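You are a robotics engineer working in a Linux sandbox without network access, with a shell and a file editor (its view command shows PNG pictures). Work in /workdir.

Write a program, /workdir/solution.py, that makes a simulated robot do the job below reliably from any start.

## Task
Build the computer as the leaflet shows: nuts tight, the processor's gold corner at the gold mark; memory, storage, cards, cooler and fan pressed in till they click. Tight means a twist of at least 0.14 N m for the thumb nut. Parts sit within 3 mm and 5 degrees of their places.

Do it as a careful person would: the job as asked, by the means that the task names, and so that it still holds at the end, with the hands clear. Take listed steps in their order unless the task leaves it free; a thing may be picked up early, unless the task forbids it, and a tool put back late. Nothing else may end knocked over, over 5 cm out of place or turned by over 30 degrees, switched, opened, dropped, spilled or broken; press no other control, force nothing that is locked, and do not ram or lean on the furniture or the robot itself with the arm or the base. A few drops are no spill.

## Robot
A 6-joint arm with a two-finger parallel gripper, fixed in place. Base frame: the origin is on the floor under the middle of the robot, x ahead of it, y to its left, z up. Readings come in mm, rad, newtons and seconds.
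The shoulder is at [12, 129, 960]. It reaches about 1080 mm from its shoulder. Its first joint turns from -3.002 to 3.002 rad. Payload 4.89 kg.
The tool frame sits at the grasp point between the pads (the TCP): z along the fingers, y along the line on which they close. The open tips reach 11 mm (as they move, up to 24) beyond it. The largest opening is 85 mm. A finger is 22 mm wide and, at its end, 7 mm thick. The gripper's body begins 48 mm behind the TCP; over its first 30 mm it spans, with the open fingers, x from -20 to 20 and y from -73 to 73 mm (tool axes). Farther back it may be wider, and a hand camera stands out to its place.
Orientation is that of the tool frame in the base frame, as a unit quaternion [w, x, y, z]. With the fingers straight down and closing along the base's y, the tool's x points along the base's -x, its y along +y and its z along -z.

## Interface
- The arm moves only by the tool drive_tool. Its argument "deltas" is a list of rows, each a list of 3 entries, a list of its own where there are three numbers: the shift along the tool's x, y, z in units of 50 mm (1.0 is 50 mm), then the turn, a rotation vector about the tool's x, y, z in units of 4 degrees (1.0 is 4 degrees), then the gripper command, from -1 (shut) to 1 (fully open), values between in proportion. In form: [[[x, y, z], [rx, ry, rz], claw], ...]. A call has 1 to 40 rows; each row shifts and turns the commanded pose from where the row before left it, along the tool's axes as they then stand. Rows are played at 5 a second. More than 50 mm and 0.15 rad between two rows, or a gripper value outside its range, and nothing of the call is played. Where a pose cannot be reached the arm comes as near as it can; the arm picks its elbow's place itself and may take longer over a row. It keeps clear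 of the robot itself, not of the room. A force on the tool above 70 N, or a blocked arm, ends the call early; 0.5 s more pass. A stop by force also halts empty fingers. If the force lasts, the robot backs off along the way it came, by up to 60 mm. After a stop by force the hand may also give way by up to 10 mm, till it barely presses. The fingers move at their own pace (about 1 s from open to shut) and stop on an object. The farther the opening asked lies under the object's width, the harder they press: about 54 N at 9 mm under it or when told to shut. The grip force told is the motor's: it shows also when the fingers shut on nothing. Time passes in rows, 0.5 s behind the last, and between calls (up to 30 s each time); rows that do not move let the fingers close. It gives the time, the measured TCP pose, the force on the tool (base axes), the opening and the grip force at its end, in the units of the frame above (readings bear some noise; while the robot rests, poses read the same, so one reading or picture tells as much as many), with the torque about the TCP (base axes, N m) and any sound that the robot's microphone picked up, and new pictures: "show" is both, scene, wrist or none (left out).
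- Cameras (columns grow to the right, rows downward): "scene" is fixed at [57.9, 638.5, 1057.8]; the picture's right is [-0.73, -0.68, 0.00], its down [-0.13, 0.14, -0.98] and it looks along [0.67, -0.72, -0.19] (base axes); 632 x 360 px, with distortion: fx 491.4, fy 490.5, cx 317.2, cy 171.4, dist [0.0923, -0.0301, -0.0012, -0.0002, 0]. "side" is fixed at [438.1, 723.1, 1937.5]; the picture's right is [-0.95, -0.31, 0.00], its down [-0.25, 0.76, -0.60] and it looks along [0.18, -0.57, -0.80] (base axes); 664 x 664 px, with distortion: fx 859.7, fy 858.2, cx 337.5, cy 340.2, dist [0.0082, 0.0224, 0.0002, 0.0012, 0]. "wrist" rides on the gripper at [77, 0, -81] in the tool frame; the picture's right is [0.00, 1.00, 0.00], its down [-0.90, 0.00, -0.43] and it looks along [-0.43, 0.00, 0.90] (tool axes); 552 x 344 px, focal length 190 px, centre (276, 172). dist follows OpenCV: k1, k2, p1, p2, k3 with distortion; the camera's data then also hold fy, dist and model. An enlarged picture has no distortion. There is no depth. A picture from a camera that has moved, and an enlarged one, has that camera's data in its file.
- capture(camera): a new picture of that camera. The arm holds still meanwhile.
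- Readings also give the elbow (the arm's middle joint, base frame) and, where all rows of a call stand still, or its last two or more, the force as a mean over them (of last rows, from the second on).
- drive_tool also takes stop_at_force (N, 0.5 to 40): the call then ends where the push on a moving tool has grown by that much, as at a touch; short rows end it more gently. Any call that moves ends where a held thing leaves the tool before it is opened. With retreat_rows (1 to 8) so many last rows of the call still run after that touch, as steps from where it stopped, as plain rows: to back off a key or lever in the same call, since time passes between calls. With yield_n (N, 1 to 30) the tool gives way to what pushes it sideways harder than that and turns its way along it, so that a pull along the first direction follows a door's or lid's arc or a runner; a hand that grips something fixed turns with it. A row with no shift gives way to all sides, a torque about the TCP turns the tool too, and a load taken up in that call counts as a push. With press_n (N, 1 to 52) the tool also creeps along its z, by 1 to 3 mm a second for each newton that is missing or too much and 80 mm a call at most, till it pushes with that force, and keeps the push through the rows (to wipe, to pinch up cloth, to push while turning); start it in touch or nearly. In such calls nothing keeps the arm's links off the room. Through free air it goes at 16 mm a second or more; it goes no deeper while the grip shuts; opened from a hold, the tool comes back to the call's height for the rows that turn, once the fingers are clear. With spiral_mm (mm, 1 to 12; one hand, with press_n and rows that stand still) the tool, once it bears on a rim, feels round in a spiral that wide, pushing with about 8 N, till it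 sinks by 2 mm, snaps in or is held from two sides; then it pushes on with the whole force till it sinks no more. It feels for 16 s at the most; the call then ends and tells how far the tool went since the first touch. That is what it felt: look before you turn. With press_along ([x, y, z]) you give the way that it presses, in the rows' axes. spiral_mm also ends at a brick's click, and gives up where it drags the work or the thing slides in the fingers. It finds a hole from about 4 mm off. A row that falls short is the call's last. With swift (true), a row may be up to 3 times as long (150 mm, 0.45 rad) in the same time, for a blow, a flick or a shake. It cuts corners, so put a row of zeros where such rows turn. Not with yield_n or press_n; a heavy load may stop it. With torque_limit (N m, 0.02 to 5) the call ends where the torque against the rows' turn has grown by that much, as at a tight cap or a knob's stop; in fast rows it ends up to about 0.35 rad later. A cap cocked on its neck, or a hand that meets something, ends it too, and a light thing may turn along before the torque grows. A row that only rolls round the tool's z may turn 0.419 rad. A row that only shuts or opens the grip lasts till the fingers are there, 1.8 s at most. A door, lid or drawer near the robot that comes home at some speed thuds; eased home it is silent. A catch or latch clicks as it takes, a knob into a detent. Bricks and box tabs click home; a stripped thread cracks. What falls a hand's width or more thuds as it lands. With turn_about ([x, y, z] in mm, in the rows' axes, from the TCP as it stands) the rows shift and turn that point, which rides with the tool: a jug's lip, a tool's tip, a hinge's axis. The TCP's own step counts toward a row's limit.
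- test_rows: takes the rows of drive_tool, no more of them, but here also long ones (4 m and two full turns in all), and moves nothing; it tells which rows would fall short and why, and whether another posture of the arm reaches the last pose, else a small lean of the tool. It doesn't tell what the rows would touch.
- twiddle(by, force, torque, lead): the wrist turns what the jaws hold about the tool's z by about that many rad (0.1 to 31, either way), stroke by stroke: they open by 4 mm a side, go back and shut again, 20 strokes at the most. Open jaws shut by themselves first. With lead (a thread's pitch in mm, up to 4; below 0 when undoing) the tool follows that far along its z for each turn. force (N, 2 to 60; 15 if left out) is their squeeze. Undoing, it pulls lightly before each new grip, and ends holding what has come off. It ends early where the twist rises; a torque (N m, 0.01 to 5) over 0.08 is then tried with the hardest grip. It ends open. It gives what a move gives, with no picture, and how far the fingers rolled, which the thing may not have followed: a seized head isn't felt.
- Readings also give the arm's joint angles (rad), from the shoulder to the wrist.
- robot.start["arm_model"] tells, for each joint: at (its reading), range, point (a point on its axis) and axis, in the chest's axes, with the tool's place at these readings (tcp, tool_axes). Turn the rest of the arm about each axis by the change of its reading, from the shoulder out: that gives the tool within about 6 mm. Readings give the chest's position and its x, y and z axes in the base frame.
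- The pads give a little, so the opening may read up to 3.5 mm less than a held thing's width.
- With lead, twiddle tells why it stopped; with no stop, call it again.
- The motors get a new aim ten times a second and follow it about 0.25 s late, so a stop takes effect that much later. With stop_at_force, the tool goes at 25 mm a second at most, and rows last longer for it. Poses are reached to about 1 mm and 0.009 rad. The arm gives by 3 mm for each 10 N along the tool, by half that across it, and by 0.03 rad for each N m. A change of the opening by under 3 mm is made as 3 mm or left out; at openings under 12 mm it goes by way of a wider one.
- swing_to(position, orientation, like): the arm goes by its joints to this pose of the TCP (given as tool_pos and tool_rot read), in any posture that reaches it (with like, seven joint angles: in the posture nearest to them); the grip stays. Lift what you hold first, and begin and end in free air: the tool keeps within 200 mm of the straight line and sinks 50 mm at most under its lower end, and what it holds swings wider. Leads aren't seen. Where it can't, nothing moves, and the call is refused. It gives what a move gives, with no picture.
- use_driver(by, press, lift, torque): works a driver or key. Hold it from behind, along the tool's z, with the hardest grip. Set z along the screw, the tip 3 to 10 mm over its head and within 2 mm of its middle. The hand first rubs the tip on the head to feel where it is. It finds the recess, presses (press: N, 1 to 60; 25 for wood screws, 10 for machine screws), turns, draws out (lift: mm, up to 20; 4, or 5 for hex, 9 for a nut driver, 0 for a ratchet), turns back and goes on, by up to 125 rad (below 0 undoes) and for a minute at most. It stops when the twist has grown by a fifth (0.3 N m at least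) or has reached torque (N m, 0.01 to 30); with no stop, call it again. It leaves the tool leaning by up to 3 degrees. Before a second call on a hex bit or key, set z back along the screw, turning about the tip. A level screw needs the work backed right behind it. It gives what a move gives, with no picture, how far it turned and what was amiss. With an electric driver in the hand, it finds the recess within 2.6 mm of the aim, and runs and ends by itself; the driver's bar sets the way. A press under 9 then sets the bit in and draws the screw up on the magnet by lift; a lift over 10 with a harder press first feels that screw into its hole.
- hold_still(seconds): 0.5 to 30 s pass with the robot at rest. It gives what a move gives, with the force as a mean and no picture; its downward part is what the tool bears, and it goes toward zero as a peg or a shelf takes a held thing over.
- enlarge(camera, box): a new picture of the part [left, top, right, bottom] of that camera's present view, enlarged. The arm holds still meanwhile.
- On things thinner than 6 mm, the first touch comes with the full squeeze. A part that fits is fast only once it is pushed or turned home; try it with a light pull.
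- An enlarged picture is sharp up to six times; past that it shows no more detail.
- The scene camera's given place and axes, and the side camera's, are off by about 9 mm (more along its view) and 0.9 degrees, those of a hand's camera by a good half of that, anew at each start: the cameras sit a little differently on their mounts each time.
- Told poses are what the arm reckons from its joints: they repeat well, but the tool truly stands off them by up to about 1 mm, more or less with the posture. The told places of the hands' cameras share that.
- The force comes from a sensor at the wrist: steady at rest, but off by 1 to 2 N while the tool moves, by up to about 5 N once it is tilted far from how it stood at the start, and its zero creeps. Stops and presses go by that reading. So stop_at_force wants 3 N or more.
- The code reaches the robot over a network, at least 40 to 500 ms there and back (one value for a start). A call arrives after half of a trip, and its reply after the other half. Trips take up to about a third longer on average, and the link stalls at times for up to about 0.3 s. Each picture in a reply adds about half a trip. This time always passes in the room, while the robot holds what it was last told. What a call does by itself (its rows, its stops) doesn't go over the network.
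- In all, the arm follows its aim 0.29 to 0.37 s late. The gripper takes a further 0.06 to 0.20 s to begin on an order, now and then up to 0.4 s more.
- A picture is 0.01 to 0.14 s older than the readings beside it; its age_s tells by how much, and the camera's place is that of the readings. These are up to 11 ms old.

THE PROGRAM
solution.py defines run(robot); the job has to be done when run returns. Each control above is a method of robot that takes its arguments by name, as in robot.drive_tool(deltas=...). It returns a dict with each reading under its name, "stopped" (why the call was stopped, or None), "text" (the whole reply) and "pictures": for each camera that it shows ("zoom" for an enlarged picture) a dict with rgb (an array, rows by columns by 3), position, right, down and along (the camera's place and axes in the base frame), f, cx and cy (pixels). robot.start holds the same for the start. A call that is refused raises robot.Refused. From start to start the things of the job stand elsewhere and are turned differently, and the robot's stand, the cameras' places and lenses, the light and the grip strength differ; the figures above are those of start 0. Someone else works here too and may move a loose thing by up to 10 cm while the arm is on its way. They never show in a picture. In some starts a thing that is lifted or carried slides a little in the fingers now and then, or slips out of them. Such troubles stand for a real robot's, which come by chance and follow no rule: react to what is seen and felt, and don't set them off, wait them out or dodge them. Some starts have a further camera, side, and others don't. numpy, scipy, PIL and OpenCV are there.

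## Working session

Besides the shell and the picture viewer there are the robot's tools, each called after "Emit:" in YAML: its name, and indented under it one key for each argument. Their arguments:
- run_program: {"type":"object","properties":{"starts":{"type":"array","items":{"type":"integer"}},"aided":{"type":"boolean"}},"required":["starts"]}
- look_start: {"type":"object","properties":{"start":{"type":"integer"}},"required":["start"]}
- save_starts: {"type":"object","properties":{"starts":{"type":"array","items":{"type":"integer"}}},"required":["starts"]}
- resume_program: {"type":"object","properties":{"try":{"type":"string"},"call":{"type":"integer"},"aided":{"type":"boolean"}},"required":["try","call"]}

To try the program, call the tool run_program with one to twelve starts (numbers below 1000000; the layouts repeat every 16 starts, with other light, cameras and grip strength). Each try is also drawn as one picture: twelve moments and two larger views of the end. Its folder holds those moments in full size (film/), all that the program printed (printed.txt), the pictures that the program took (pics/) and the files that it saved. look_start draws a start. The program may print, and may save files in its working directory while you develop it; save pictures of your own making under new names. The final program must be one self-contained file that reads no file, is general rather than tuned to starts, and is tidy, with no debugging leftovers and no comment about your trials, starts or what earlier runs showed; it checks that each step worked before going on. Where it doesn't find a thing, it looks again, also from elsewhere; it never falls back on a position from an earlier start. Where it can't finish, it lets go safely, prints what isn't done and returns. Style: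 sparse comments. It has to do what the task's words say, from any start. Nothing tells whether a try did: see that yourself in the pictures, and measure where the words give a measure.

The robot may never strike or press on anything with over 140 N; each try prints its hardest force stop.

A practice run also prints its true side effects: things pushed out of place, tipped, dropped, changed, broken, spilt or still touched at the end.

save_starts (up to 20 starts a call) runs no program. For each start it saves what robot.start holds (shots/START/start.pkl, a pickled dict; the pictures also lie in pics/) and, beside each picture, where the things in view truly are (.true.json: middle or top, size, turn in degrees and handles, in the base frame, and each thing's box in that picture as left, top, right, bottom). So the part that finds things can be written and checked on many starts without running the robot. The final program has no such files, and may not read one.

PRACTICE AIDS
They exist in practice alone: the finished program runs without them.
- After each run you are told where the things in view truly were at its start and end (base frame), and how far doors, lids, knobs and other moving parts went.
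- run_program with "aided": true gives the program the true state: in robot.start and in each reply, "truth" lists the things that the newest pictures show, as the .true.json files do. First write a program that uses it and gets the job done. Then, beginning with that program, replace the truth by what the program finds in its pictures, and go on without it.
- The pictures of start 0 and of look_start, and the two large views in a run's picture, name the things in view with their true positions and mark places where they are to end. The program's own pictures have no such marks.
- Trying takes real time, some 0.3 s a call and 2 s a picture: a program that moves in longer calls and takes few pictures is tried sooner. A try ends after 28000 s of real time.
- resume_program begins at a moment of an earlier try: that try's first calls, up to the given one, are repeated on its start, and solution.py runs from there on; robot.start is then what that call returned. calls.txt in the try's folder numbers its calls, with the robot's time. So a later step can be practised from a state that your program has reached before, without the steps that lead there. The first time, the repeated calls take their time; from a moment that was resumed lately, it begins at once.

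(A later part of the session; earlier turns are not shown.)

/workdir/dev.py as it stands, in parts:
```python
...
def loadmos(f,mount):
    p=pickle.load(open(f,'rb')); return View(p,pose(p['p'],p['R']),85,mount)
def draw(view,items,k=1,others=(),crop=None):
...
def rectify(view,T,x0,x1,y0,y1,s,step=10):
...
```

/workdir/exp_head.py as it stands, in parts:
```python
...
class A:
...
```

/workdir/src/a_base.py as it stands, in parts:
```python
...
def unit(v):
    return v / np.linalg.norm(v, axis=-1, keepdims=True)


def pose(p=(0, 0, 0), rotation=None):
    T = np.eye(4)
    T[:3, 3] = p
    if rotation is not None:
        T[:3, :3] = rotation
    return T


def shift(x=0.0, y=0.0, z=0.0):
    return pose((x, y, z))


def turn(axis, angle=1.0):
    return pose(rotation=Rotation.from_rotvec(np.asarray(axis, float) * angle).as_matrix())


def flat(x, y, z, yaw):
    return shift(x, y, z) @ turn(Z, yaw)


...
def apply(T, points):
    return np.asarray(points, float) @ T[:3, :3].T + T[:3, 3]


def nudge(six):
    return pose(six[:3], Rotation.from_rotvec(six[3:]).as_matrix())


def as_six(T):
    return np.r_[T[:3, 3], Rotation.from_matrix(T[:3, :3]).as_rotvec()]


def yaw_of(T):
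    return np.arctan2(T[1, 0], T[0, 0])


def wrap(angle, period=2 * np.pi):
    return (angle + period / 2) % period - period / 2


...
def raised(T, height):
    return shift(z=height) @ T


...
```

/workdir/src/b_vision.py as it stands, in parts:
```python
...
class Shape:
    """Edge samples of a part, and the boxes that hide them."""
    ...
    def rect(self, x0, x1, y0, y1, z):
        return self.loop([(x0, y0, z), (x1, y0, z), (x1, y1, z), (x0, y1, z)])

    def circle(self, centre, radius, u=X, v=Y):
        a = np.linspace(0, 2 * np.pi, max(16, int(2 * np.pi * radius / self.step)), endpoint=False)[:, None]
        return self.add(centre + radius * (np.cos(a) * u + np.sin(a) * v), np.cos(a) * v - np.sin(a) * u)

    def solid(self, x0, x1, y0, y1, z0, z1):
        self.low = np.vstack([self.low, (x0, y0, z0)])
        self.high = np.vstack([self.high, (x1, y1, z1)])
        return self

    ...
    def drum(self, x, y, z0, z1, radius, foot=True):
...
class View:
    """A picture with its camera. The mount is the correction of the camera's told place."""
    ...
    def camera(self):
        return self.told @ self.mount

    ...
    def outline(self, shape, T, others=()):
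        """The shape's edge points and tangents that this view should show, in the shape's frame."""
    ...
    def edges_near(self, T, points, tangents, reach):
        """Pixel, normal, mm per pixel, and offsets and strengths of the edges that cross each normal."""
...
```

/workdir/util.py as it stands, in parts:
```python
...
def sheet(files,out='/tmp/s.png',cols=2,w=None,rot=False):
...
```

View /tmp/a.png

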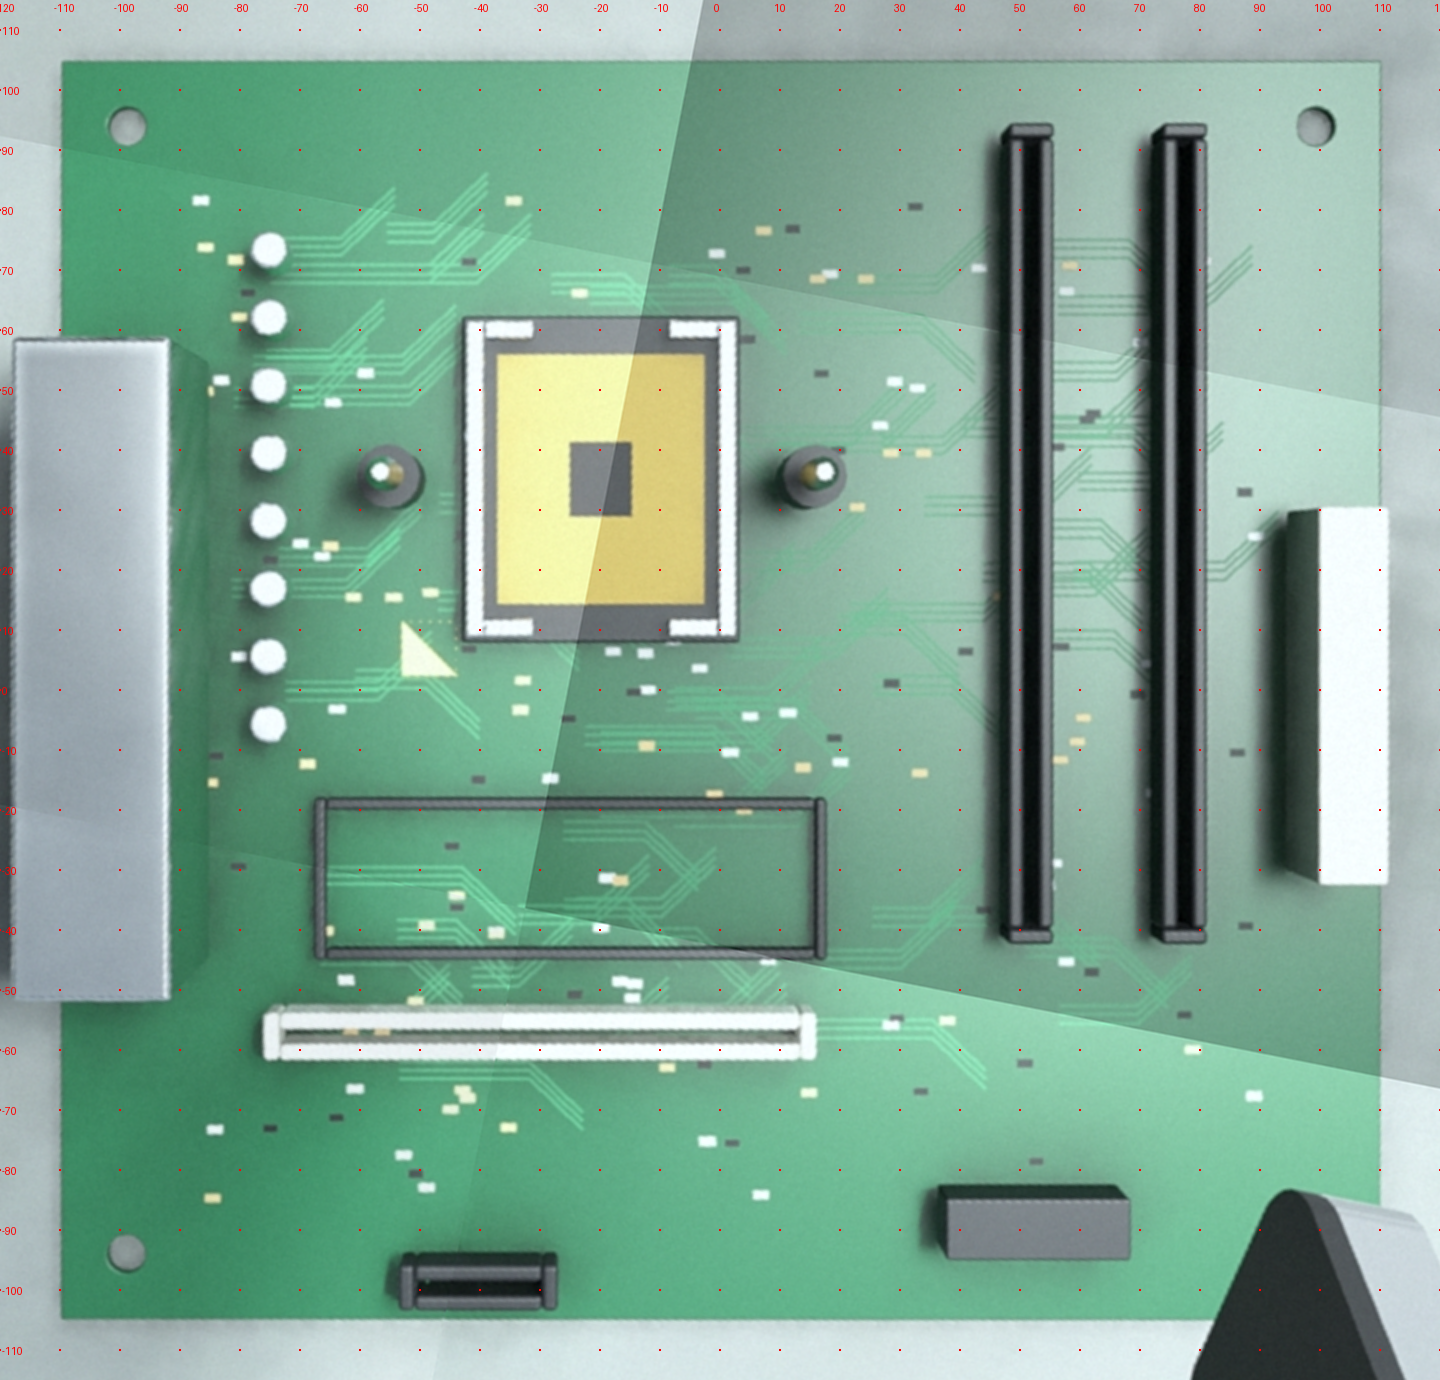

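```bash
cd /workdir; cat >> dev.py <<'EOF'
def fitdims(build,P,fits,fixed=(),widths=(1.5,1,.6,.4,.25,.2),prior=3.0):
    """build(P)->Shape; fits: list of Fit (each own pose). Optimises dims and poses."""
    P=dict(P); P0=dict(P); keys=[k for k in P if k not in fixed]
    for w in widths:
      for it in range(2):
        s=build(P); D=[]
        for k in keys:
            for e in (1e-4,-1e-4):
                s2=build({**P,k:P[k]+e})
                if len(s2.points)==len(s.points): break
            D.append(((s2.points-s.points)/e,(s2.bulge-s.bulge)/e))
        n=len(keys); N=n+6*len(fits); H=np.zeros((N,N)); g=np.zeros(N)
        for j,f in enumerate(fits):
            f.shape=s
            for v in f.views:
                eye=apply(inv(f.T),v.camera[:3,3]); side=np.cross(s.tangents,unit(s.points-eye)); side/=np.maximum(np.linalg.norm(side,axis=1),1e-6)[:,None]
                allp=s.points+s.bulge[:,None]*side
                pts,tan=v.outline(s,f.T,f.others)
                if not len(pts): continue
                from scipy.spatial import cKDTree
                idx=cKDTree(np.c_[allp,s.tangents]).query(np.c_[pts,tan])[1]
                uv,nr,sc,off,st=v.edges_near(f.T,pts,tan,3*w+.5)
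                miss=off*sc[:,None]; wt=st/(st+6)*np.exp(-.5*(miss/np.maximum(w,.7*sc)[:,None])**2); b=wt.argmax(1); r=np.arange(len(pts)); miss=miss[r,b]; wt=wt[r,b]/.25
                tc=inv(v.camera)@f.T; loc=apply(tc,pts); own=np.c_[nr,-(nr*loc[:,:2]).sum(1)/loc[:,2]]@tc[:3,:3]
                J=np.zeros((len(pts),N))
                for i,(dp,db) in enumerate(D): J[:,i]=((dp[idx]+db[idx,None]*side[idx])*own).sum(1)
                J[:,n+6*j:n+6*j+6]=np.c_[own,np.cross(pts,own)]
                H+=J.T@(J*wt[:,None]); g+=J.T@(miss*wt)
            sl=slice(n+6*j,n+6*j+6); H[sl,sl]+=np.diag(f.slack**-2); g[sl]-=as_six(inv(f.start)@f.T)/f.slack**2
        H[:n,:n]+=np.eye(n)/prior**2; g[:n]-=np.array([P[k]-P0[k] for k in keys])/prior**2
        d=np.linalg.solve(H,g)
        for i,k in enumerate(keys): P[k]+=d[i]
        for j,f in enumerate(fits): f.T=f.T@nudge(d[n+6*j:n+6*j+6])
    sg=np.sqrt(np.diag(np.linalg.inv(H)))
    print(' '.join('%s=%.2f%s'%(k,P[k],'?' if sg[i]>.3 else '') for i,k in enumerate(keys)))
    for f in fits: f.shape=build(P)
    return P
def B(P,n): return [P[n+k] for k in('x0','x1','y0','y1')]
def mk(**kw):
    P={}
    for n,v in kw.items():
        if np.isscalar(v): P[n]=float(v)
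        else:
            for k,x in zip(('x0','x1','y0','y1','z1','z0'),v): P[n+k]=float(x)
    return P
EOF
cat > /tmp/t2.py <<'EOF'
from dev import *
mount,T=pickle.load(open('/tmp/cal10.pkl','rb')); d='runs/004_start10/'
V={os.path.basename(f)[:-4]:loadmos(f,mount) for f in glob.glob(d+'*.pkl')}
P=mk(io=(-108,-84.5,-45,55,31.6),so=(-42.5,3,8,62,4.6),go=(-37,-2.5,14.5,56,4.7),ce=(-25,-14.7,29,41),st=(-67,17.5,-44.5,-18,5.6),pc=(-74.5,15.5,-60,-52.5,9),sm=(-52,-27,-100,-93.5,9),
 da=(46.5,54,-40,93,8.6),db=(71,78.5,-40,93,8.6),at=(94.5,105,-29.5,29.5,15.6),sa=(36,66,-92,-82.5,9.6),hx=99,hy=94,hr=3.2,p1=-54,p2=15,py=35,pr=5,ph=14,pinr=2.5,pinh=26,cx=-73.5,cy=72,cs=11,cr=3,ch=10,stw=2,wallh=6.6,wx0=-42,wx1=2.5,ww=2.6,wy0=9,wy1=61.5)
def build(P):
    s=Shape(1.5).rect(-110,110,-105,105,1.6).solid(-110,110,-105,105,0,1.6)
    for x in(-1,1):
        for y in(-1,1): s.circle((x*P['hx'],y*P['hy'],1.6),P['hr'])
    for n in('io','so','pc','sm','da','db','at','sa'): s.box(*B(P,n),1.6,P[n+'z1'])
    s.rect(*B(P,'go'),P['goz1']).rect(*B(P,'ce'),P['goz1'])
    x0,x1,y0,y1=B(P,'st'); w=P['stw']; h=P['stz1']
    for b in((x0,x0+w,y0,y1),(x1-w,x1,y0,y1),(x0,x1,y0,y0+w),(x0,x1,y1-w,y1)): s.box(*b,1.6,h)
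    for x in(P['p1'],P['p2']): s.drum(x,P['py'],1.6,P['ph'],P['pr']).rod(x,P['py'],P['ph'],P['pinh']-3,P['pinr'])
    for k in range(8): s.drum(P['cx'],P['cy']-k*P['cs'],1.6,P['ch'],P['cr'],foot=False)
    s.box(P['wx0'],P['wx0']+P['ww'],P['wy0'],P['wy1'],P['soz1'],P['wallh']).box(P['wx1']-P['ww'],P['wx1'],P['wy0'],P['wy1'],P['soz1'],P['wallh'])
    return s
fits=[Fit(None,T,[V[n]],slack=(1,1,1,.003,.003,.003)) for n in('boardA','boardB','boardC','coolC','coolB')]
P=fitdims(build,P,fits)
for f in fits: print(as_six(inv(T)@f.T)*[1,1,1,57,57,57])
sheet([draw(f.views[0],[(f.shape,f.T)],1.5,crop=10) for f in fits[1:3]],'/tmp/a.png',cols=1,w=1400,rot=True)
Tt=flat(725,-65,750,-90*DEG)
sheet([rectify(V['trayA'],Tt,40,190,-125,125,4),rectify(V['trayC'],Tt,-185,40,-125,125,4)],'/tmp/b.png',w=700)
EOF
time python3 - < /tmp/t2.py
```

```text
iox0=-109.10 iox1=-85.28 ioy0=-45.04 ioy1=54.00 ioz1=30.66 sox0=-42.60 sox1=1.43? soy0=7.55 soy1=61.52 soz1=4.19 gox0=-37.12 gox1=-2.82 goy0=14.04 goy1=55.32 goz1=4.71 cex0=-25.07 cex1=-14.93 cey0=28.61 cey1=40.79 stx0=-67.50 stx1=17.60 sty0=-45.00 sty1=-18.05 stz1=4.00 pcx0=-74.91 pcx1=15.30 pcy0=-60.40 pcy1=-52.69 pcz1=7.76 smx0=-52.67 smx1=-27.08 smy0=-101.22 smy1=-93.95 smz1=7.84 dax0=46.77 dax1=53.94 day0=-41.31 day1=92.27 daz1=8.10 dbx0=71.84 dbx1=78.96 dby0=-41.34 dby1=92.25 dbz1=8.03 atx0=94.34 atx1=105.41 aty0=-30.31 aty1=29.52 atz1=15.09 sax0=36.26 sax1=66.05 say0=-92.59 say1=-82.58 saz1=9.01 hx=99.08 hy=93.91 hr=3.11 p1=-54.04 p2=14.07 py=34.67 pr=4.88 ph=15.01 pinr=2.49 pinh=26.00? cx=-74.06 cy=71.71 cs=11.02 cr=2.88 ch=9.11 stw=1.98 wallh=6.61 wx0=-42.09 wx1=2.22 ww=2.81 wy0=8.84 wy1=60.51
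[ 0.07  0.25 -0.14 -0.26 -0.07 -0.01]
[-0.09 -0.09  0.25 -0.06  0.08 -0.04]
[-0.07  0.18  0.34 -0.22  0.11 -0.1 ]
[ 0.14 -0.86 -0.44 -0.01 -0.02 -0.01]
[-0.54  0.48  0.96 -0.06  0.25  0.  ]
real	0m13.040s
user	0m16.820s
sys	0m0.395s
```

View /tmp/a.png

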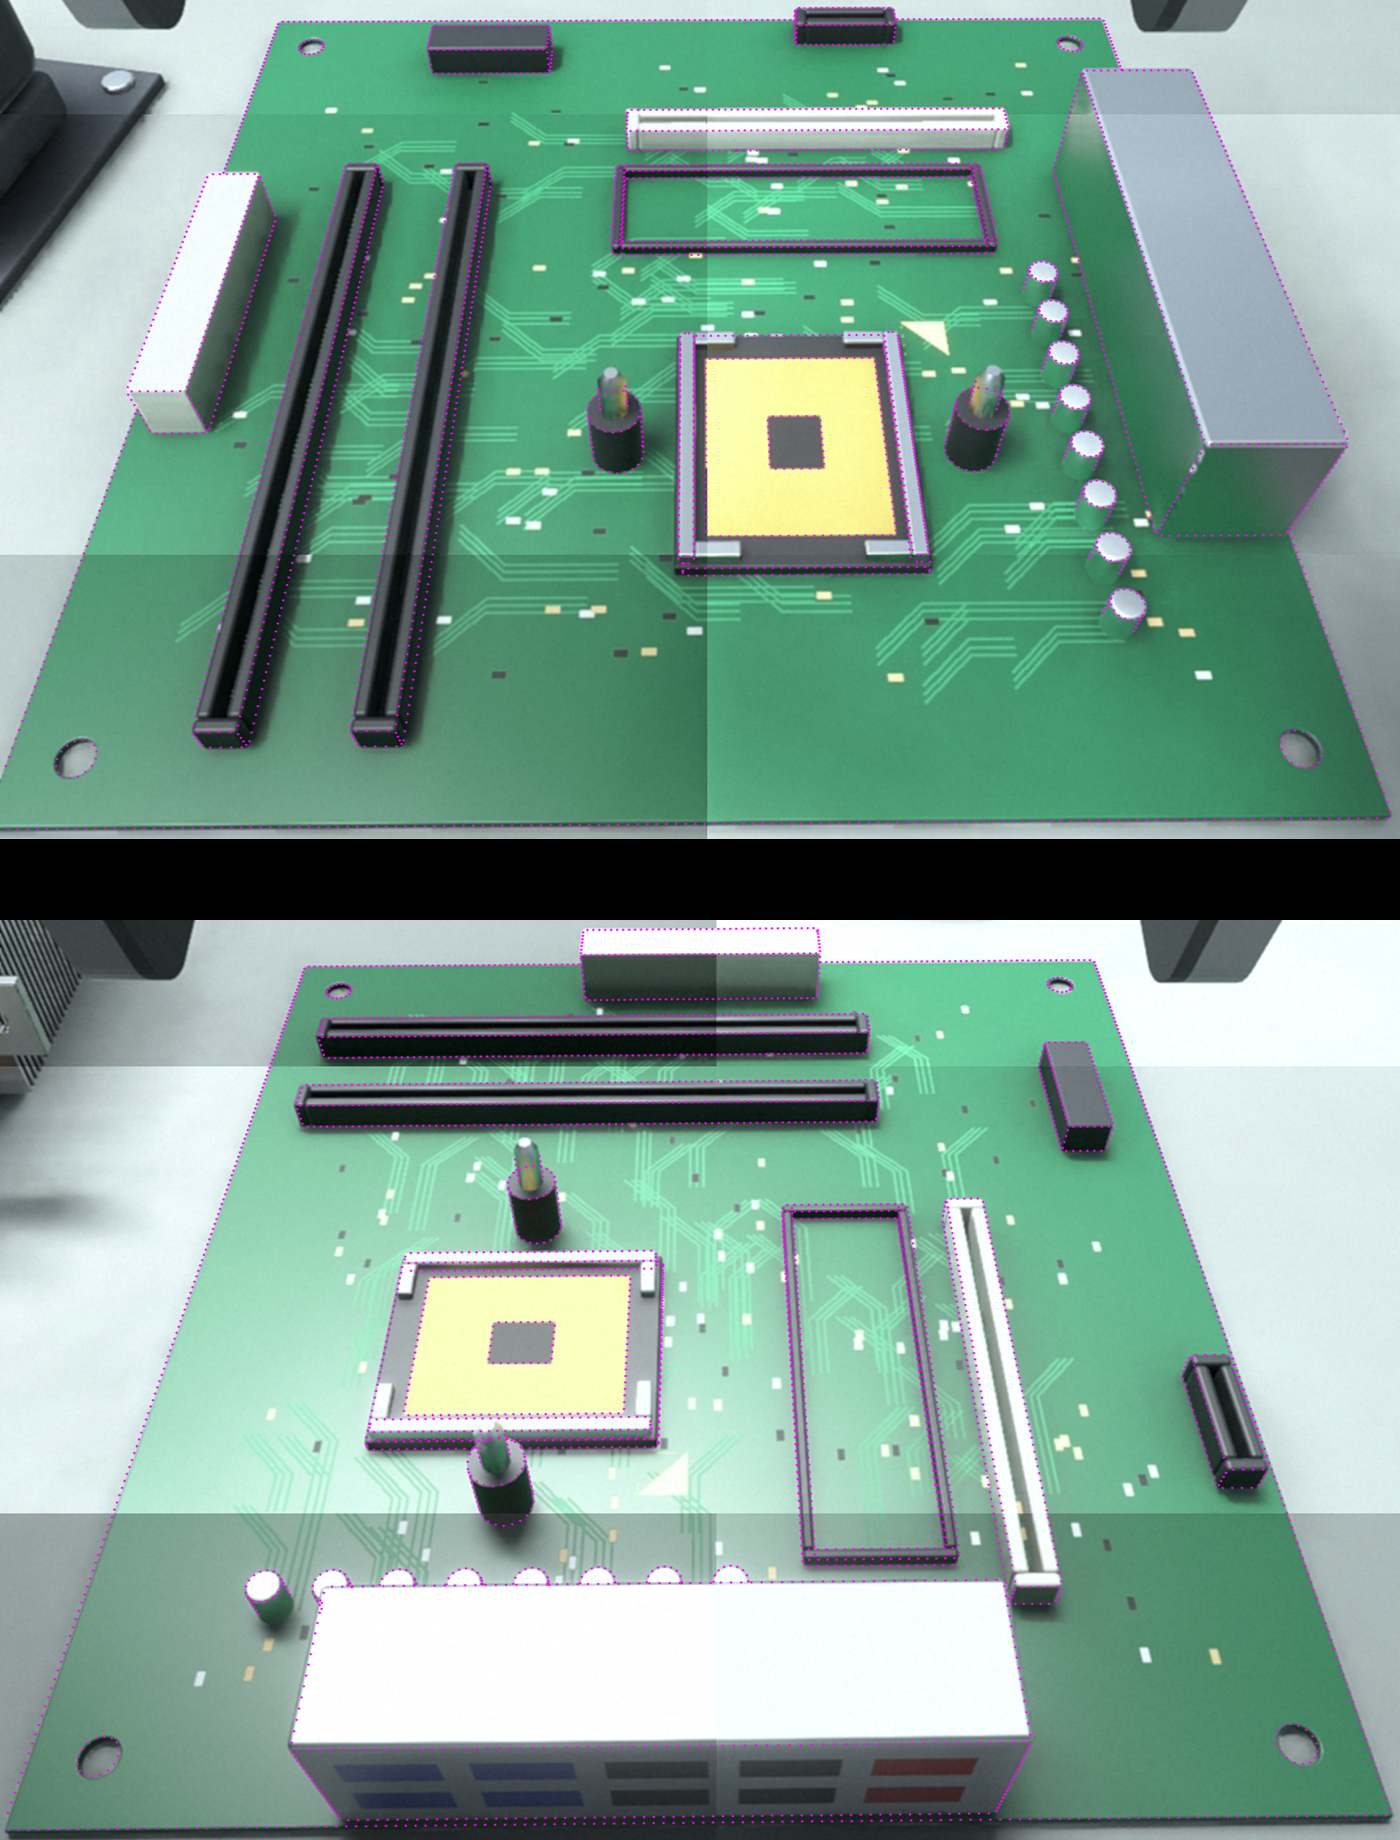

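View /tmp/b.png

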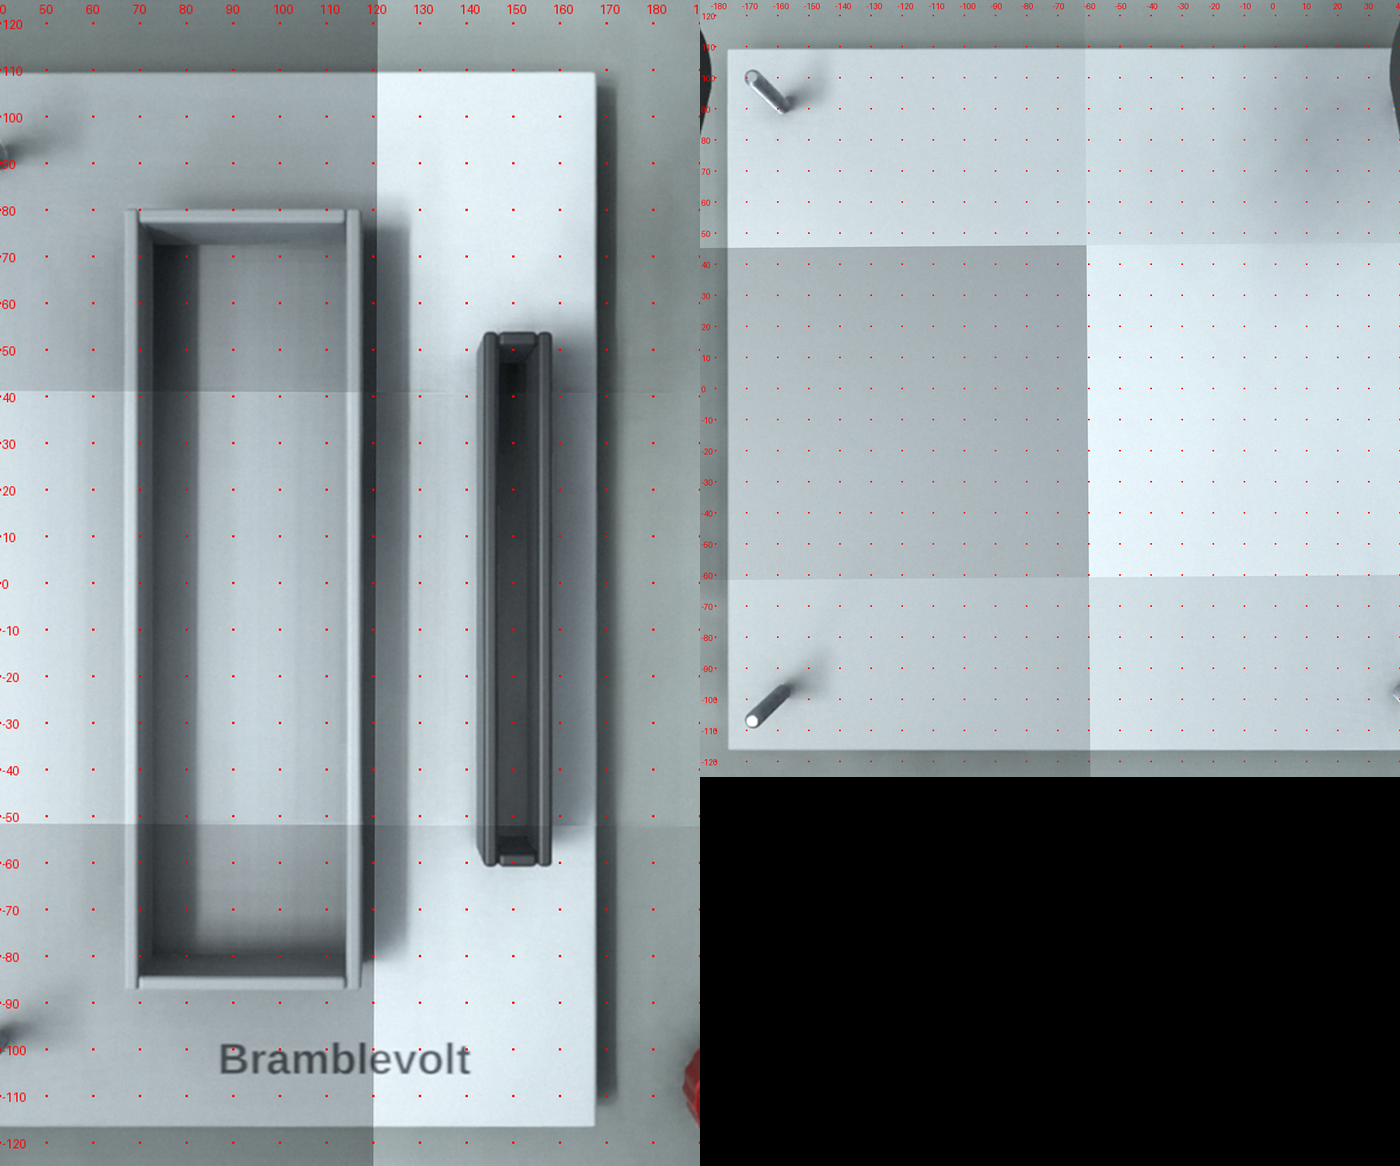

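```bash
cd /workdir; cat > /tmp/t3.py <<'EOF'
from dev import *
mount,T=pickle.load(open('/tmp/cal10.pkl','rb')); d='runs/004_start10/'
V={os.path.basename(f)[:-4]:loadmos(f,mount) for f in glob.glob(d+'*.pkl')}
Tt=flat(725,-65,750.8,-90*DEG)@shift(-59,-3.3)
P=mk(pl=(-117,226.5,-113,113),bay=(127,175,-79,79,15),dr=(201,214.5,-54,54,14),bw=3,dw=2.7,sr=2.5,sh=27)
def build(P):
    s=Shape(1.5).rect(*B(P,'pl'),0)
    for n,w in(('bay',P['bw']),('dr',P['dw'])):
        x0,x1,y0,y1=B(P,n); h=P[n+'z1']
        s.rect(x0,x1,y0,y1,h).rect(x0,x1,y0,y1,0).rect(x0+w,x1-w,y0+w,y1-w,h).rect(x0+w,x1-w,y0+w,y1-w,0)
        for b in((x0,x0+w,y0,y1),(x1-w,x1,y0,y1),(x0,x1,y0,y0+w),(x0,x1,y1-w,y1)): s.solid(*b,0,h)
    for x in(-99,99):
        for y in(-94,94): s.rod(x,y,0,24,P['sr'])
    return s
fits=[Fit(None,Tt,[V[n] for n in('trayA','trayB','trayC','rackC','rackD','fanA','rackB')],slack=(2,2,2,.003,.003,.01))]
P=fitdims(build,P,fits); Tt=fits[0].T; print(Tt[:3,3],yaw_of(Tt)/DEG)
pickle.dump(Tt,open('/tmp/tray10.pkl','wb'))
# rack frame: same axes as tray, origin at desk under tray origin
Tr=Tt@shift(z=-10)
def side(v,y,x0,x1,z0,z1,s): return rectify(V[v],Tr@shift(y=y)@turn(X,np.pi/2),x0,x1,z0,z1,s)
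print('drive in rack frame',apply(inv(Tr),[775,-405,778]),apply(inv(Tr),[689,-365,761]),apply(inv(Tr),[552,175,754]))
sheet([rectify(V['rackD'],Tr@shift(z=3),235,465,-70,135,3.5),rectify(V['rackC'],Tr@shift(z=3),235,465,-70,135,3.5),side('rackA',88,240,460,-5,100,3.7),side('rackA',52,240,460,-5,100,3.7)],'/tmp/a.png',w=810)
EOF
time python3 - < /tmp/t3.py
```

```text
plx0=-117.56 plx1=226.61 ply0=-113.37 ply1=112.57 bayx0=128.90 bayx1=176.24 bayy0=-78.71 bayy1=78.09 bayz1=16.11 drx0=201.11 drx1=214.24 dry0=-53.54 dry1=52.68 drz1=18.02 bw=2.62 dw=2.20 sr=2.25 sh=27.00?
[721.89  -6.2  749.68] -89.98135467807776
drive in rack frame [398.9   52.99  37.12] [358.82 -33.    20.26] [-181.24 -169.83   14.9 ]
real	0m3.679s
user	0m3.625s
sys	0m0.276s
```

View /tmp/a.png

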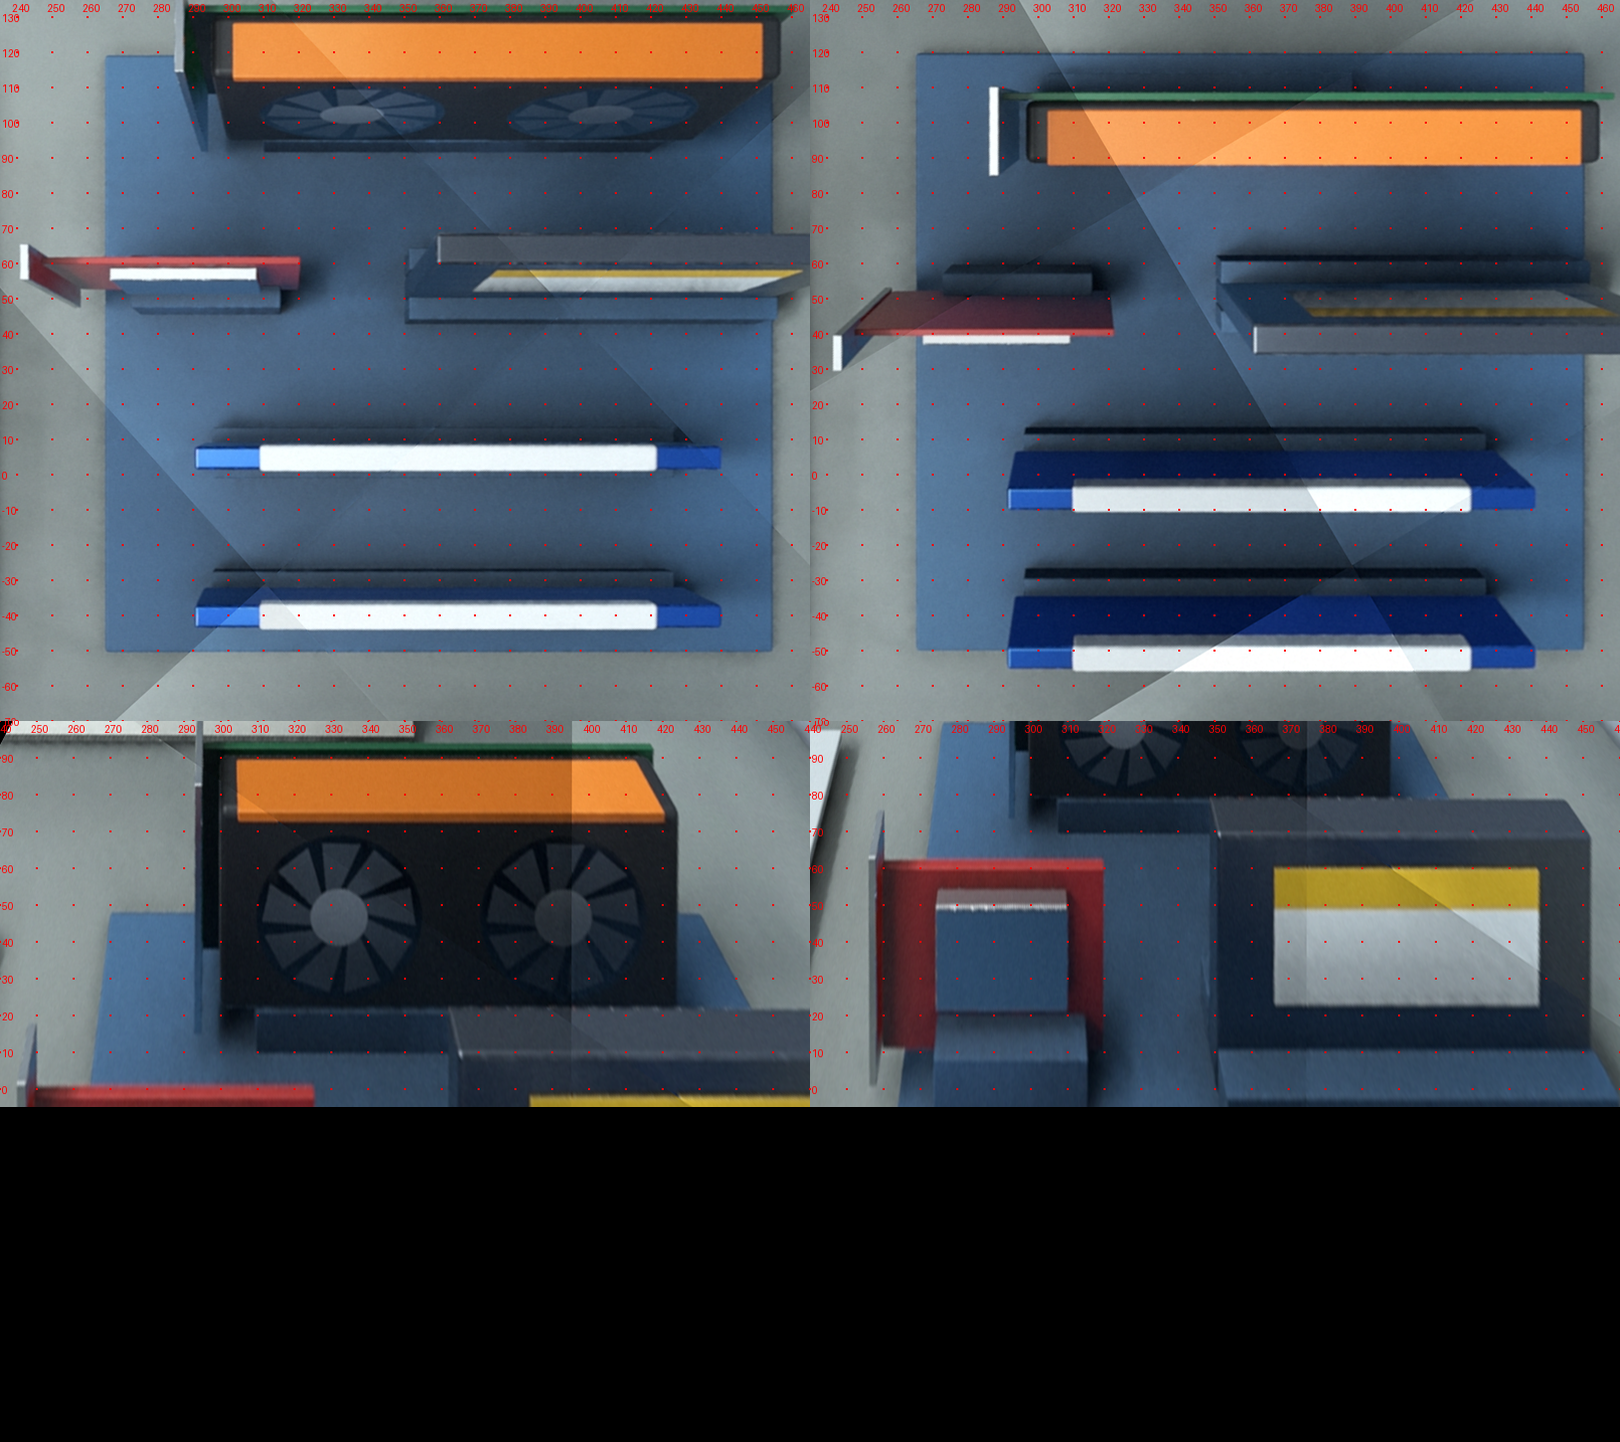

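```bash
cd /workdir
cat > src/d_arm.py <<'EOF'
# ---------------------------------------------------------------- the arm

CAMERA = pose((77.1, 0, -81.7), [[0, -0.90288, -0.42989], [1, 0, 0], [0, -0.42989, 0.90288]])
DOWN = pose(rotation=np.diag([-1.0, 1, -1]))
SHOULDER = np.array([60.0, 0, 960])
UPPER_ARM, FOREARM, WRIST_SIDE, WRIST_AHEAD, WRIST_TO_TCP = 425.0, 392.0, 134.0, 100.0, 242.0
FULL_OPEN = 85.0


def posture(T):
    """Joint angles, spare reach, and the elbow and wrist points for a tool pose; None if out of reach."""
    z = T[:3, 2]
    wrist = T[:3, 3] - WRIST_TO_TCP * z - SHOULDER
    radius = np.hypot(*wrist[:2])
    if radius < 2 * WRIST_SIDE:
        return None
    pan = np.arctan2(wrist[1], wrist[0]) - np.arcsin(WRIST_SIDE / radius)
    out, left = np.array([np.cos(pan), np.sin(pan), 0]), np.array([-np.sin(pan), np.cos(pan), 0])
    if abs(z @ left) > 0.93:
        return None
    ahead = unit(np.cross(z, left))
    inner = wrist - WRIST_AHEAD * ahead - WRIST_SIDE * left
    span = np.linalg.norm(inner)
    spare = UPPER_ARM + FOREARM - span
    if spare < 1 or span < 200:
        return None
    bend = np.arccos((span ** 2 - UPPER_ARM ** 2 - FOREARM ** 2) / (2 * UPPER_ARM * FOREARM))
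    lift = np.arctan2(inner @ out, inner[2]) - np.arctan2(FOREARM * np.sin(bend), UPPER_ARM + FOREARM * np.cos(bend))
    pitch = lift + bend + np.arctan2(ahead[2], ahead @ out)
    roll = np.arctan2(-T[:3, 1] @ ahead, T[:3, 1] @ np.cross(ahead, z)) * -1
    if not -1.1 < pitch < 4.7:
        return None
    elbow = UPPER_ARM * (np.sin(lift) * out + np.cos(lift) * Z)
    joints = np.array([pan, lift, 0, bend, pitch, np.arccos(z @ left), roll])
    return joints, spare, SHOULDER + np.array([elbow, inner, inner + WRIST_SIDE * left, wrist])


def reachable(T, spare=4.0):
    found = posture(T)
    return found is not None and found[1] >= spare and abs(found[0][6]) < 2.98


def passable(path):
    """Whether the arm can follow these poses without running a joint into its limit."""
    found = [posture(T) for T in path]
    if any(f is None for f in found):
        return False
    rolls = np.array([f[0][6] for f in found])
    return np.abs(rolls[1:]).max() < 3.03 and np.abs(np.diff(rolls)).max() < 1.5


def between(A, B, step=40.0, angle=0.13, long_way=False):
    """Poses on the line from A to B, with the turn about the vertical kept apart from the tilt."""
    x, y, z, w = Rotation.from_matrix(B[:3, :3] @ A[:3, :3].T).as_quat()
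    spin = wrap(2 * np.arctan2(z, w))
    tilt = as_six(turn(Z, -spin) @ pose(rotation=B[:3, :3] @ A[:3, :3].T))[3:]
    if long_way:
        spin -= np.copysign(2 * np.pi, spin)
    count = max(1, int(np.ceil(max(np.linalg.norm(B[:3, 3] - A[:3, 3]) / step,
                                   np.hypot(spin, np.linalg.norm(tilt)) / angle))))
    return [pose(A[:3, 3] + t * (B[:3, 3] - A[:3, 3]), (turn(Z, t * spin) @ turn(tilt, t) @ A)[:3, :3])
            for t in np.arange(1, count + 1) / count]


class Arm:
    """Tracks the commanded pose (aim) beside the measured one (at)."""

    def __init__(self, robot):
        self.robot = robot
        self.mount = np.eye(4)
        self.read(robot.start)
        self.aim = self.at.copy()
        self.opening = FULL_OPEN if self.width > 80 else 0.0 if robot.start['grip_force'] > 10 else self.width

    def read(self, reply):
        w, x, y, z = reply['tool_rot']
        self.at = pose(reply['tool_pos'], Rotation.from_quat([x, y, z, w]).as_matrix())
        self.width, self.text, self.stopped = reply['width'], reply['text'], reply['stopped']
        self.force = np.array(reply.get('mean force', reply['ft_force']))
        self.torque = np.array(reply['wrist_torque'])
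        self.grip_force = reply['grip_force']

    def play(self, path, **options):
        """Drives through the poses; False if something stopped it."""
        for first in range(0, len(path), 40):
            part = [self.aim] + path[first:first + 40]
            steps = [as_six(inv(A) @ B) for A, B in zip(part, part[1:])]
            claw = float(np.clip(2 * self.opening / FULL_OPEN - 1, -1, 1))
            rows = [[(s[:3] / 50).tolist(), (s[3:] / (4 * DEG)).tolist(), claw] for s in steps]
            self.read(self.robot.drive_tool(deltas=rows, **options))
            log('play', self, part, options)  # dev
            self.aim = part[-1]
            if self.stopped:
                self.aim = self.at.copy()
                if "on the row's line" in self.stopped:
                    fine = [T for A, B in zip(part, part[1:]) for T in between(A, B, 0.2, 0.002)]
                    self.aim = min(fine, key=lambda T: np.dot(gap(T, self.at), (1, 30)))
                return False
        return True

    def line(self, *targets, step=40.0, angle=0.13, rest=0, **options):
        path = [self.aim]
        for T in targets:
            path += between(path[-1], T, step, angle)
        return self.play(path[1:] + path[-1:] * rest, **options)

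    def grip(self, opening):
        self.opening = float(np.clip(opening, 0, FULL_OPEN))
        self.play([self.aim] * 2)

    def look(self, zoom=1.0, at=(276, 172)):
        """A picture from the hand's camera, enlarged about a pixel."""
        if zoom <= 1.02:
            picture = self.robot.capture(camera='wrist')['pictures']['wrist']
        else:
            half = np.array([276, 172]) / zoom
            at = np.clip(at, half, np.array([552, 344]) - half)
            picture = self.robot.enlarge(camera='wrist', box=np.r_[at - half, at + half].tolist())['pictures']['zoom']
        view = View(picture, self.at, self.width, self.mount)
        log('look', self, view)  # dev
        return view


EOF
cat > src/z_dev.py <<'EOF'
import pickle, time
_L=open('log.txt','w'); _N=[0]; _T0=time.time()
np.set_printoptions(precision=2,suppress=True,linewidth=200)
def say(*a):
    print(*a,file=_L); _L.flush()
def log(kind,*a):
    if kind=='play':
        arm,part,opt=a; e=as_six(inv(part[-1])@arm.at)
        extra=[l for l in arm.text.split('\n') if l.split(':')[0] not in('time','tool_pos','tool_rot','ft_force','mean force','wrist_torque','width','grip_force','joint angles','elbow','chest position','chest axes','stops so far',"joints allow a turn about the tool's z of")]
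        say('  %s n%d at %s e %s %s F %s M %s w %.1f g %.0f %s %s'%(arm.text.split('\n')[0][6:],len(part)-1,arm.at[:3,3].round(1),e[:3].round(1),(e[3:]*1000).round().astype(int),arm.force.round(1),arm.torque,arm.width,arm.grip_force,opt or '',' | '.join(extra).replace("the force on the tool changed by as much as was asked; the commanded pose now lies on the row's line, as far along as the tool got",'touch')))
    elif kind=='look':
        arm,v=a; _N[0]+=1; v.n=_N[0]
        ok,buf=cv2.imencode('.png',v.rgb)
        pickle.dump(dict(png=buf,f=v.f,centre=v.centre,told=v.told,tool=v.tool,width=v.width,mount=v.mount.copy()),open('v%03d.pkl'%v.n,'wb'))
        say('  view',v.n,'f %.0f'%v.f)
    else: say(kind,*a)
EOF
cat >> dev.py <<'EOF'
def last(): return sorted(glob.glob('/workdir/runs/*'))[-1]
def loadview(run,n,mount=None):
    d=pickle.load(open('%s/v%03d.pkl'%(run,n),'rb')); T=d['told']
    v=View(dict(rgb=cv2.imdecode(d['png'],1),f=d['f'],cx=d['centre'][0]+.5,cy=d['centre'][1]+.5,position=T[:3,3],right=T[:3,0],down=T[:3,1],along=T[:3,2]),d['tool'],d['width'],d['mount'] if mount is None else mount); v.n=n
    return v
EOF
cat > /tmp/t4.py <<'EOF'
from dev import *
for i in range(0,16,3):
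    s=pickle.load(open(f'shots/{i}/start.pkl','rb')); w,x,y,z=s['tool_rot']
    print(posture(pose(s['tool_pos'],Rotation.from_quat([x,y,z,w]).as_matrix()))[0],s['joint angles'])
print(posture(pose([859.7,-99.3,1100.2],Rotation.from_quat([.002,.954,-.001,.298]).as_matrix()))[0],[-0.351, 0.468, 0.0, 1.347, 2.393, 1.375, -0.288])
print(posture(pose([639.6,-289.8,765.1],Rotation.from_quat([.706,.708,-.001,.001]).as_matrix()))[0],[-0.67, 0.674, 0.0, 1.712, 2.386, 1.573, 0.895])
EOF
python3 - < /tmp/t4.py
```

```text
[ 0.35 -0.07  0.    1.78  1.72  1.57  0.35] [0.353, -0.066, 0.0, 1.782, 1.716, 1.571, 0.353]
[-1.15 -0.12  0.    1.93  1.81  1.57 -1.15] [-1.152, -0.124, 0.0, 1.93, 1.806, 1.571, -1.154]
[0.48 0.02 0.   1.75 1.77 1.57 0.48] [0.48, 0.021, 0.0, 1.751, 1.772, 1.573, 0.475]
[-0.12  0.01  0.    1.82  1.83  1.57 -0.12] [-0.12, 0.009, 0.0, 1.824, 1.833, 1.571, -0.12]
[-1.22 -0.17  0.    1.88  1.7   1.57 -1.22] [-1.22, -0.171, 0.0, 1.874, 1.703, 1.573, -1.222]
[ 0.49 -0.06  0.    1.94  1.87  1.57  0.49] [0.492, -0.065, 0.0, 1.937, 1.874, 1.569, 0.492]
[-0.35  0.47  0.    1.35  2.39  1.38 -0.29] [-0.351, 0.468, 0.0, 1.347, 2.393, 1.375, -0.288]
[-0.67  0.67  0.    1.71  2.39  1.57  0.9 ] [-0.67, 0.674, 0.0, 1.712, 2.386, 1.573, 0.895]
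```

```bash
cd /workdir; cat > mk.sh <<'EOF'
#!/bin/bash
# mk.sh exp.py : dev build = src + dev layer + experiment (overrides run)
cat src/[a-z]_*.py $1 > solution.py; python3 -m py_compile solution.py
EOF
chmod +x mk.sh; mkdir -p exp; cat > exp/e1.py <<'EOF'
def hand(yaw,tilt=0): return turn(Z,yaw)@turn(Y,-tilt)@DOWN
def run(robot):
    a=Arm(robot); tray=flat(721.9,-6.2,740,-90*DEG)
    sc=robot.start['pictures']['scene']; P=sc['position']+sc['along']*650
    face=np.arctan2(sc['along'][1],sc['along'][0])
    say(P,face)
    def shot(name,p,z):
        d=p-sc['position']; u=sc['cx']+sc['f']*(d@sc['right'])/(d@sc['along']); v=sc['cy']+sc['f']*(d@sc['down'])/(d@sc['along'])
        u=np.clip(u,316/z,632-316/z); v=np.clip(v,180/z,360-180/z)
        pic=robot.enlarge(camera='scene',box=[u-316/z,v-180/z,u+316/z,v+180/z])['pictures']['zoom']; pic['tool']=a.at; pickle.dump(pic,open(name+'.pkl','wb'))
    a.line(shift(600,-100,1000)@DOWN)
    for k,yaw in enumerate((face+np.pi/2,face)):
        a.line(shift(*(P+[0,0,-100]))@hand(yaw),rest=2); shot('hand%d'%k,P+[0,0,20],1.5)
    for name,x,y,z,w in(('gpu',357,100,75,40),('net',290,53,57,25),('drive',399,53,75,25),('mem',359,-33,45,25)):
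        G=tray@shift(x,y,z)@hand(0)
        a.opening=w
        a.line(raised(G,120)); a.line(raised(G,30),rest=2); a.look(1); a.look(2,(276,172))
        a.line(G,stop_at_force=6); a.grip(0); a.line(raised(G,25),stop_at_force=25); a.line(raised(G,130),rest=2); a.look(1); a.look(2,(276,172))
        for k,yaw in enumerate((face-np.pi/2,face+np.pi/2,face)):
            a.line(shift(*(P+[0,0,40]))@hand(yaw),rest=2); shot(name+str(k),P,3.6)
        a.line(raised(G,130)); a.line(raised(G,25)); a.line(G,stop_at_force=6); a.grip(w); a.line(raised(G,120))
        T=raised(G,125); a.read(robot.swing_to(position=T[:3,3].tolist(),orientation=np.roll(Rotation.from_matrix(T[:3,:3]).as_quat(),1).tolist())); a.aim=T; say('swing',a.text.split('\n')[0],as_six(inv(T)@a.at)*[1,1,1,1e3,1e3,1e3])
EOF
./mk.sh exp/e1.py
```

```text
(no output)
```

Emit:
run_program:
  starts: [10]

```text
start 10: the program ran to its end; ended at 131 s after 93 calls; force stops 0; side effects: pc graphics on the floor; pc network on the floor; pc drive on the floor; picture: runs/006_start10/film.png
truly, at the start (base frame, mm): mainboard middle [760.0, 324.0, 756.0], turned 101.0 degrees; spacer middle [482.0, 328.0, 747.0], turned 73.0 degrees; spacer middle [549.0, -58.0, 747.0], turned 31.0 degrees; spacer middle [510.0, -350.0, 747.0], turned 158.0 degrees; spacer middle [564.0, 45.0, 747.0], turned 25.0 degrees; processor middle [552.0, 175.0, 754.0], turned -90.0 degrees; power supply middle [606.0, -382.0, 781.0], turned -3.0 degrees; drive middle [775.0, -405.0, 778.0], turned 0.0 degrees; thumb nut middle [547.0, -180.0, 747.0], turned -179.0 degrees; thumb nut middle [505.0, -60.0, 747.0], turned -81.0 degrees; thumb nut middle [556.0, -115.0, 747.0], turned -116.0 degrees; thumb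 nut middle [616.0, -262.0, 747.0], turned 152.0 degrees; storage module middle [518.0, -452.0, 747.0], turned 76.0 degrees; memory stick middle [689.0, -365.0, 761.0], turned 0.0 degrees; memory stick middle [729.0, -365.0, 761.0], turned 0.0 degrees; cooler middle [564.0, 369.0, 782.0], turned -166.0 degrees
truly, at the end (base frame, mm): mainboard middle [760.0, 324.0, 756.0], turned 101.0 degrees; spacer middle [482.0, 328.0, 747.0], turned 73.0 degrees; spacer middle [549.0, -58.0, 747.0], turned 31.0 degrees; spacer middle [510.0, -350.0, 747.0], turned 158.0 degrees; spacer middle [564.0, 45.0, 747.0], turned 25.0 degrees; processor middle [552.0, 175.0, 754.0], turned -90.0 degrees; power supply middle [606.0, -382.0, 781.0], turned -3.0 degrees; drive middle [905.0, 681.0, 35.0], turned -57.0 degrees; thumb nut middle [547.0, -180.0, 747.0], turned -179.0 degrees; thumb nut middle [505.0, -60.0, 747.0], turned -81.0 degrees; thumb nut middle [556.0, -115.0, 747.0], turned -116.0 degrees; thumb nut middle [616.0, -262.0, 747.0], turned 152.0 degrees; storage module middle [518.0, -452.0, 747.0], turned 76.0 degrees; memory stick middle [36.0, 206.0, 49.0], turned -96.0 degrees; memory stick middle [729.0, -365.0, 761.0], turned 0.0 degrees; cooler middle [564.0, 369.0, 782.0], turned -166.0 degrees
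```

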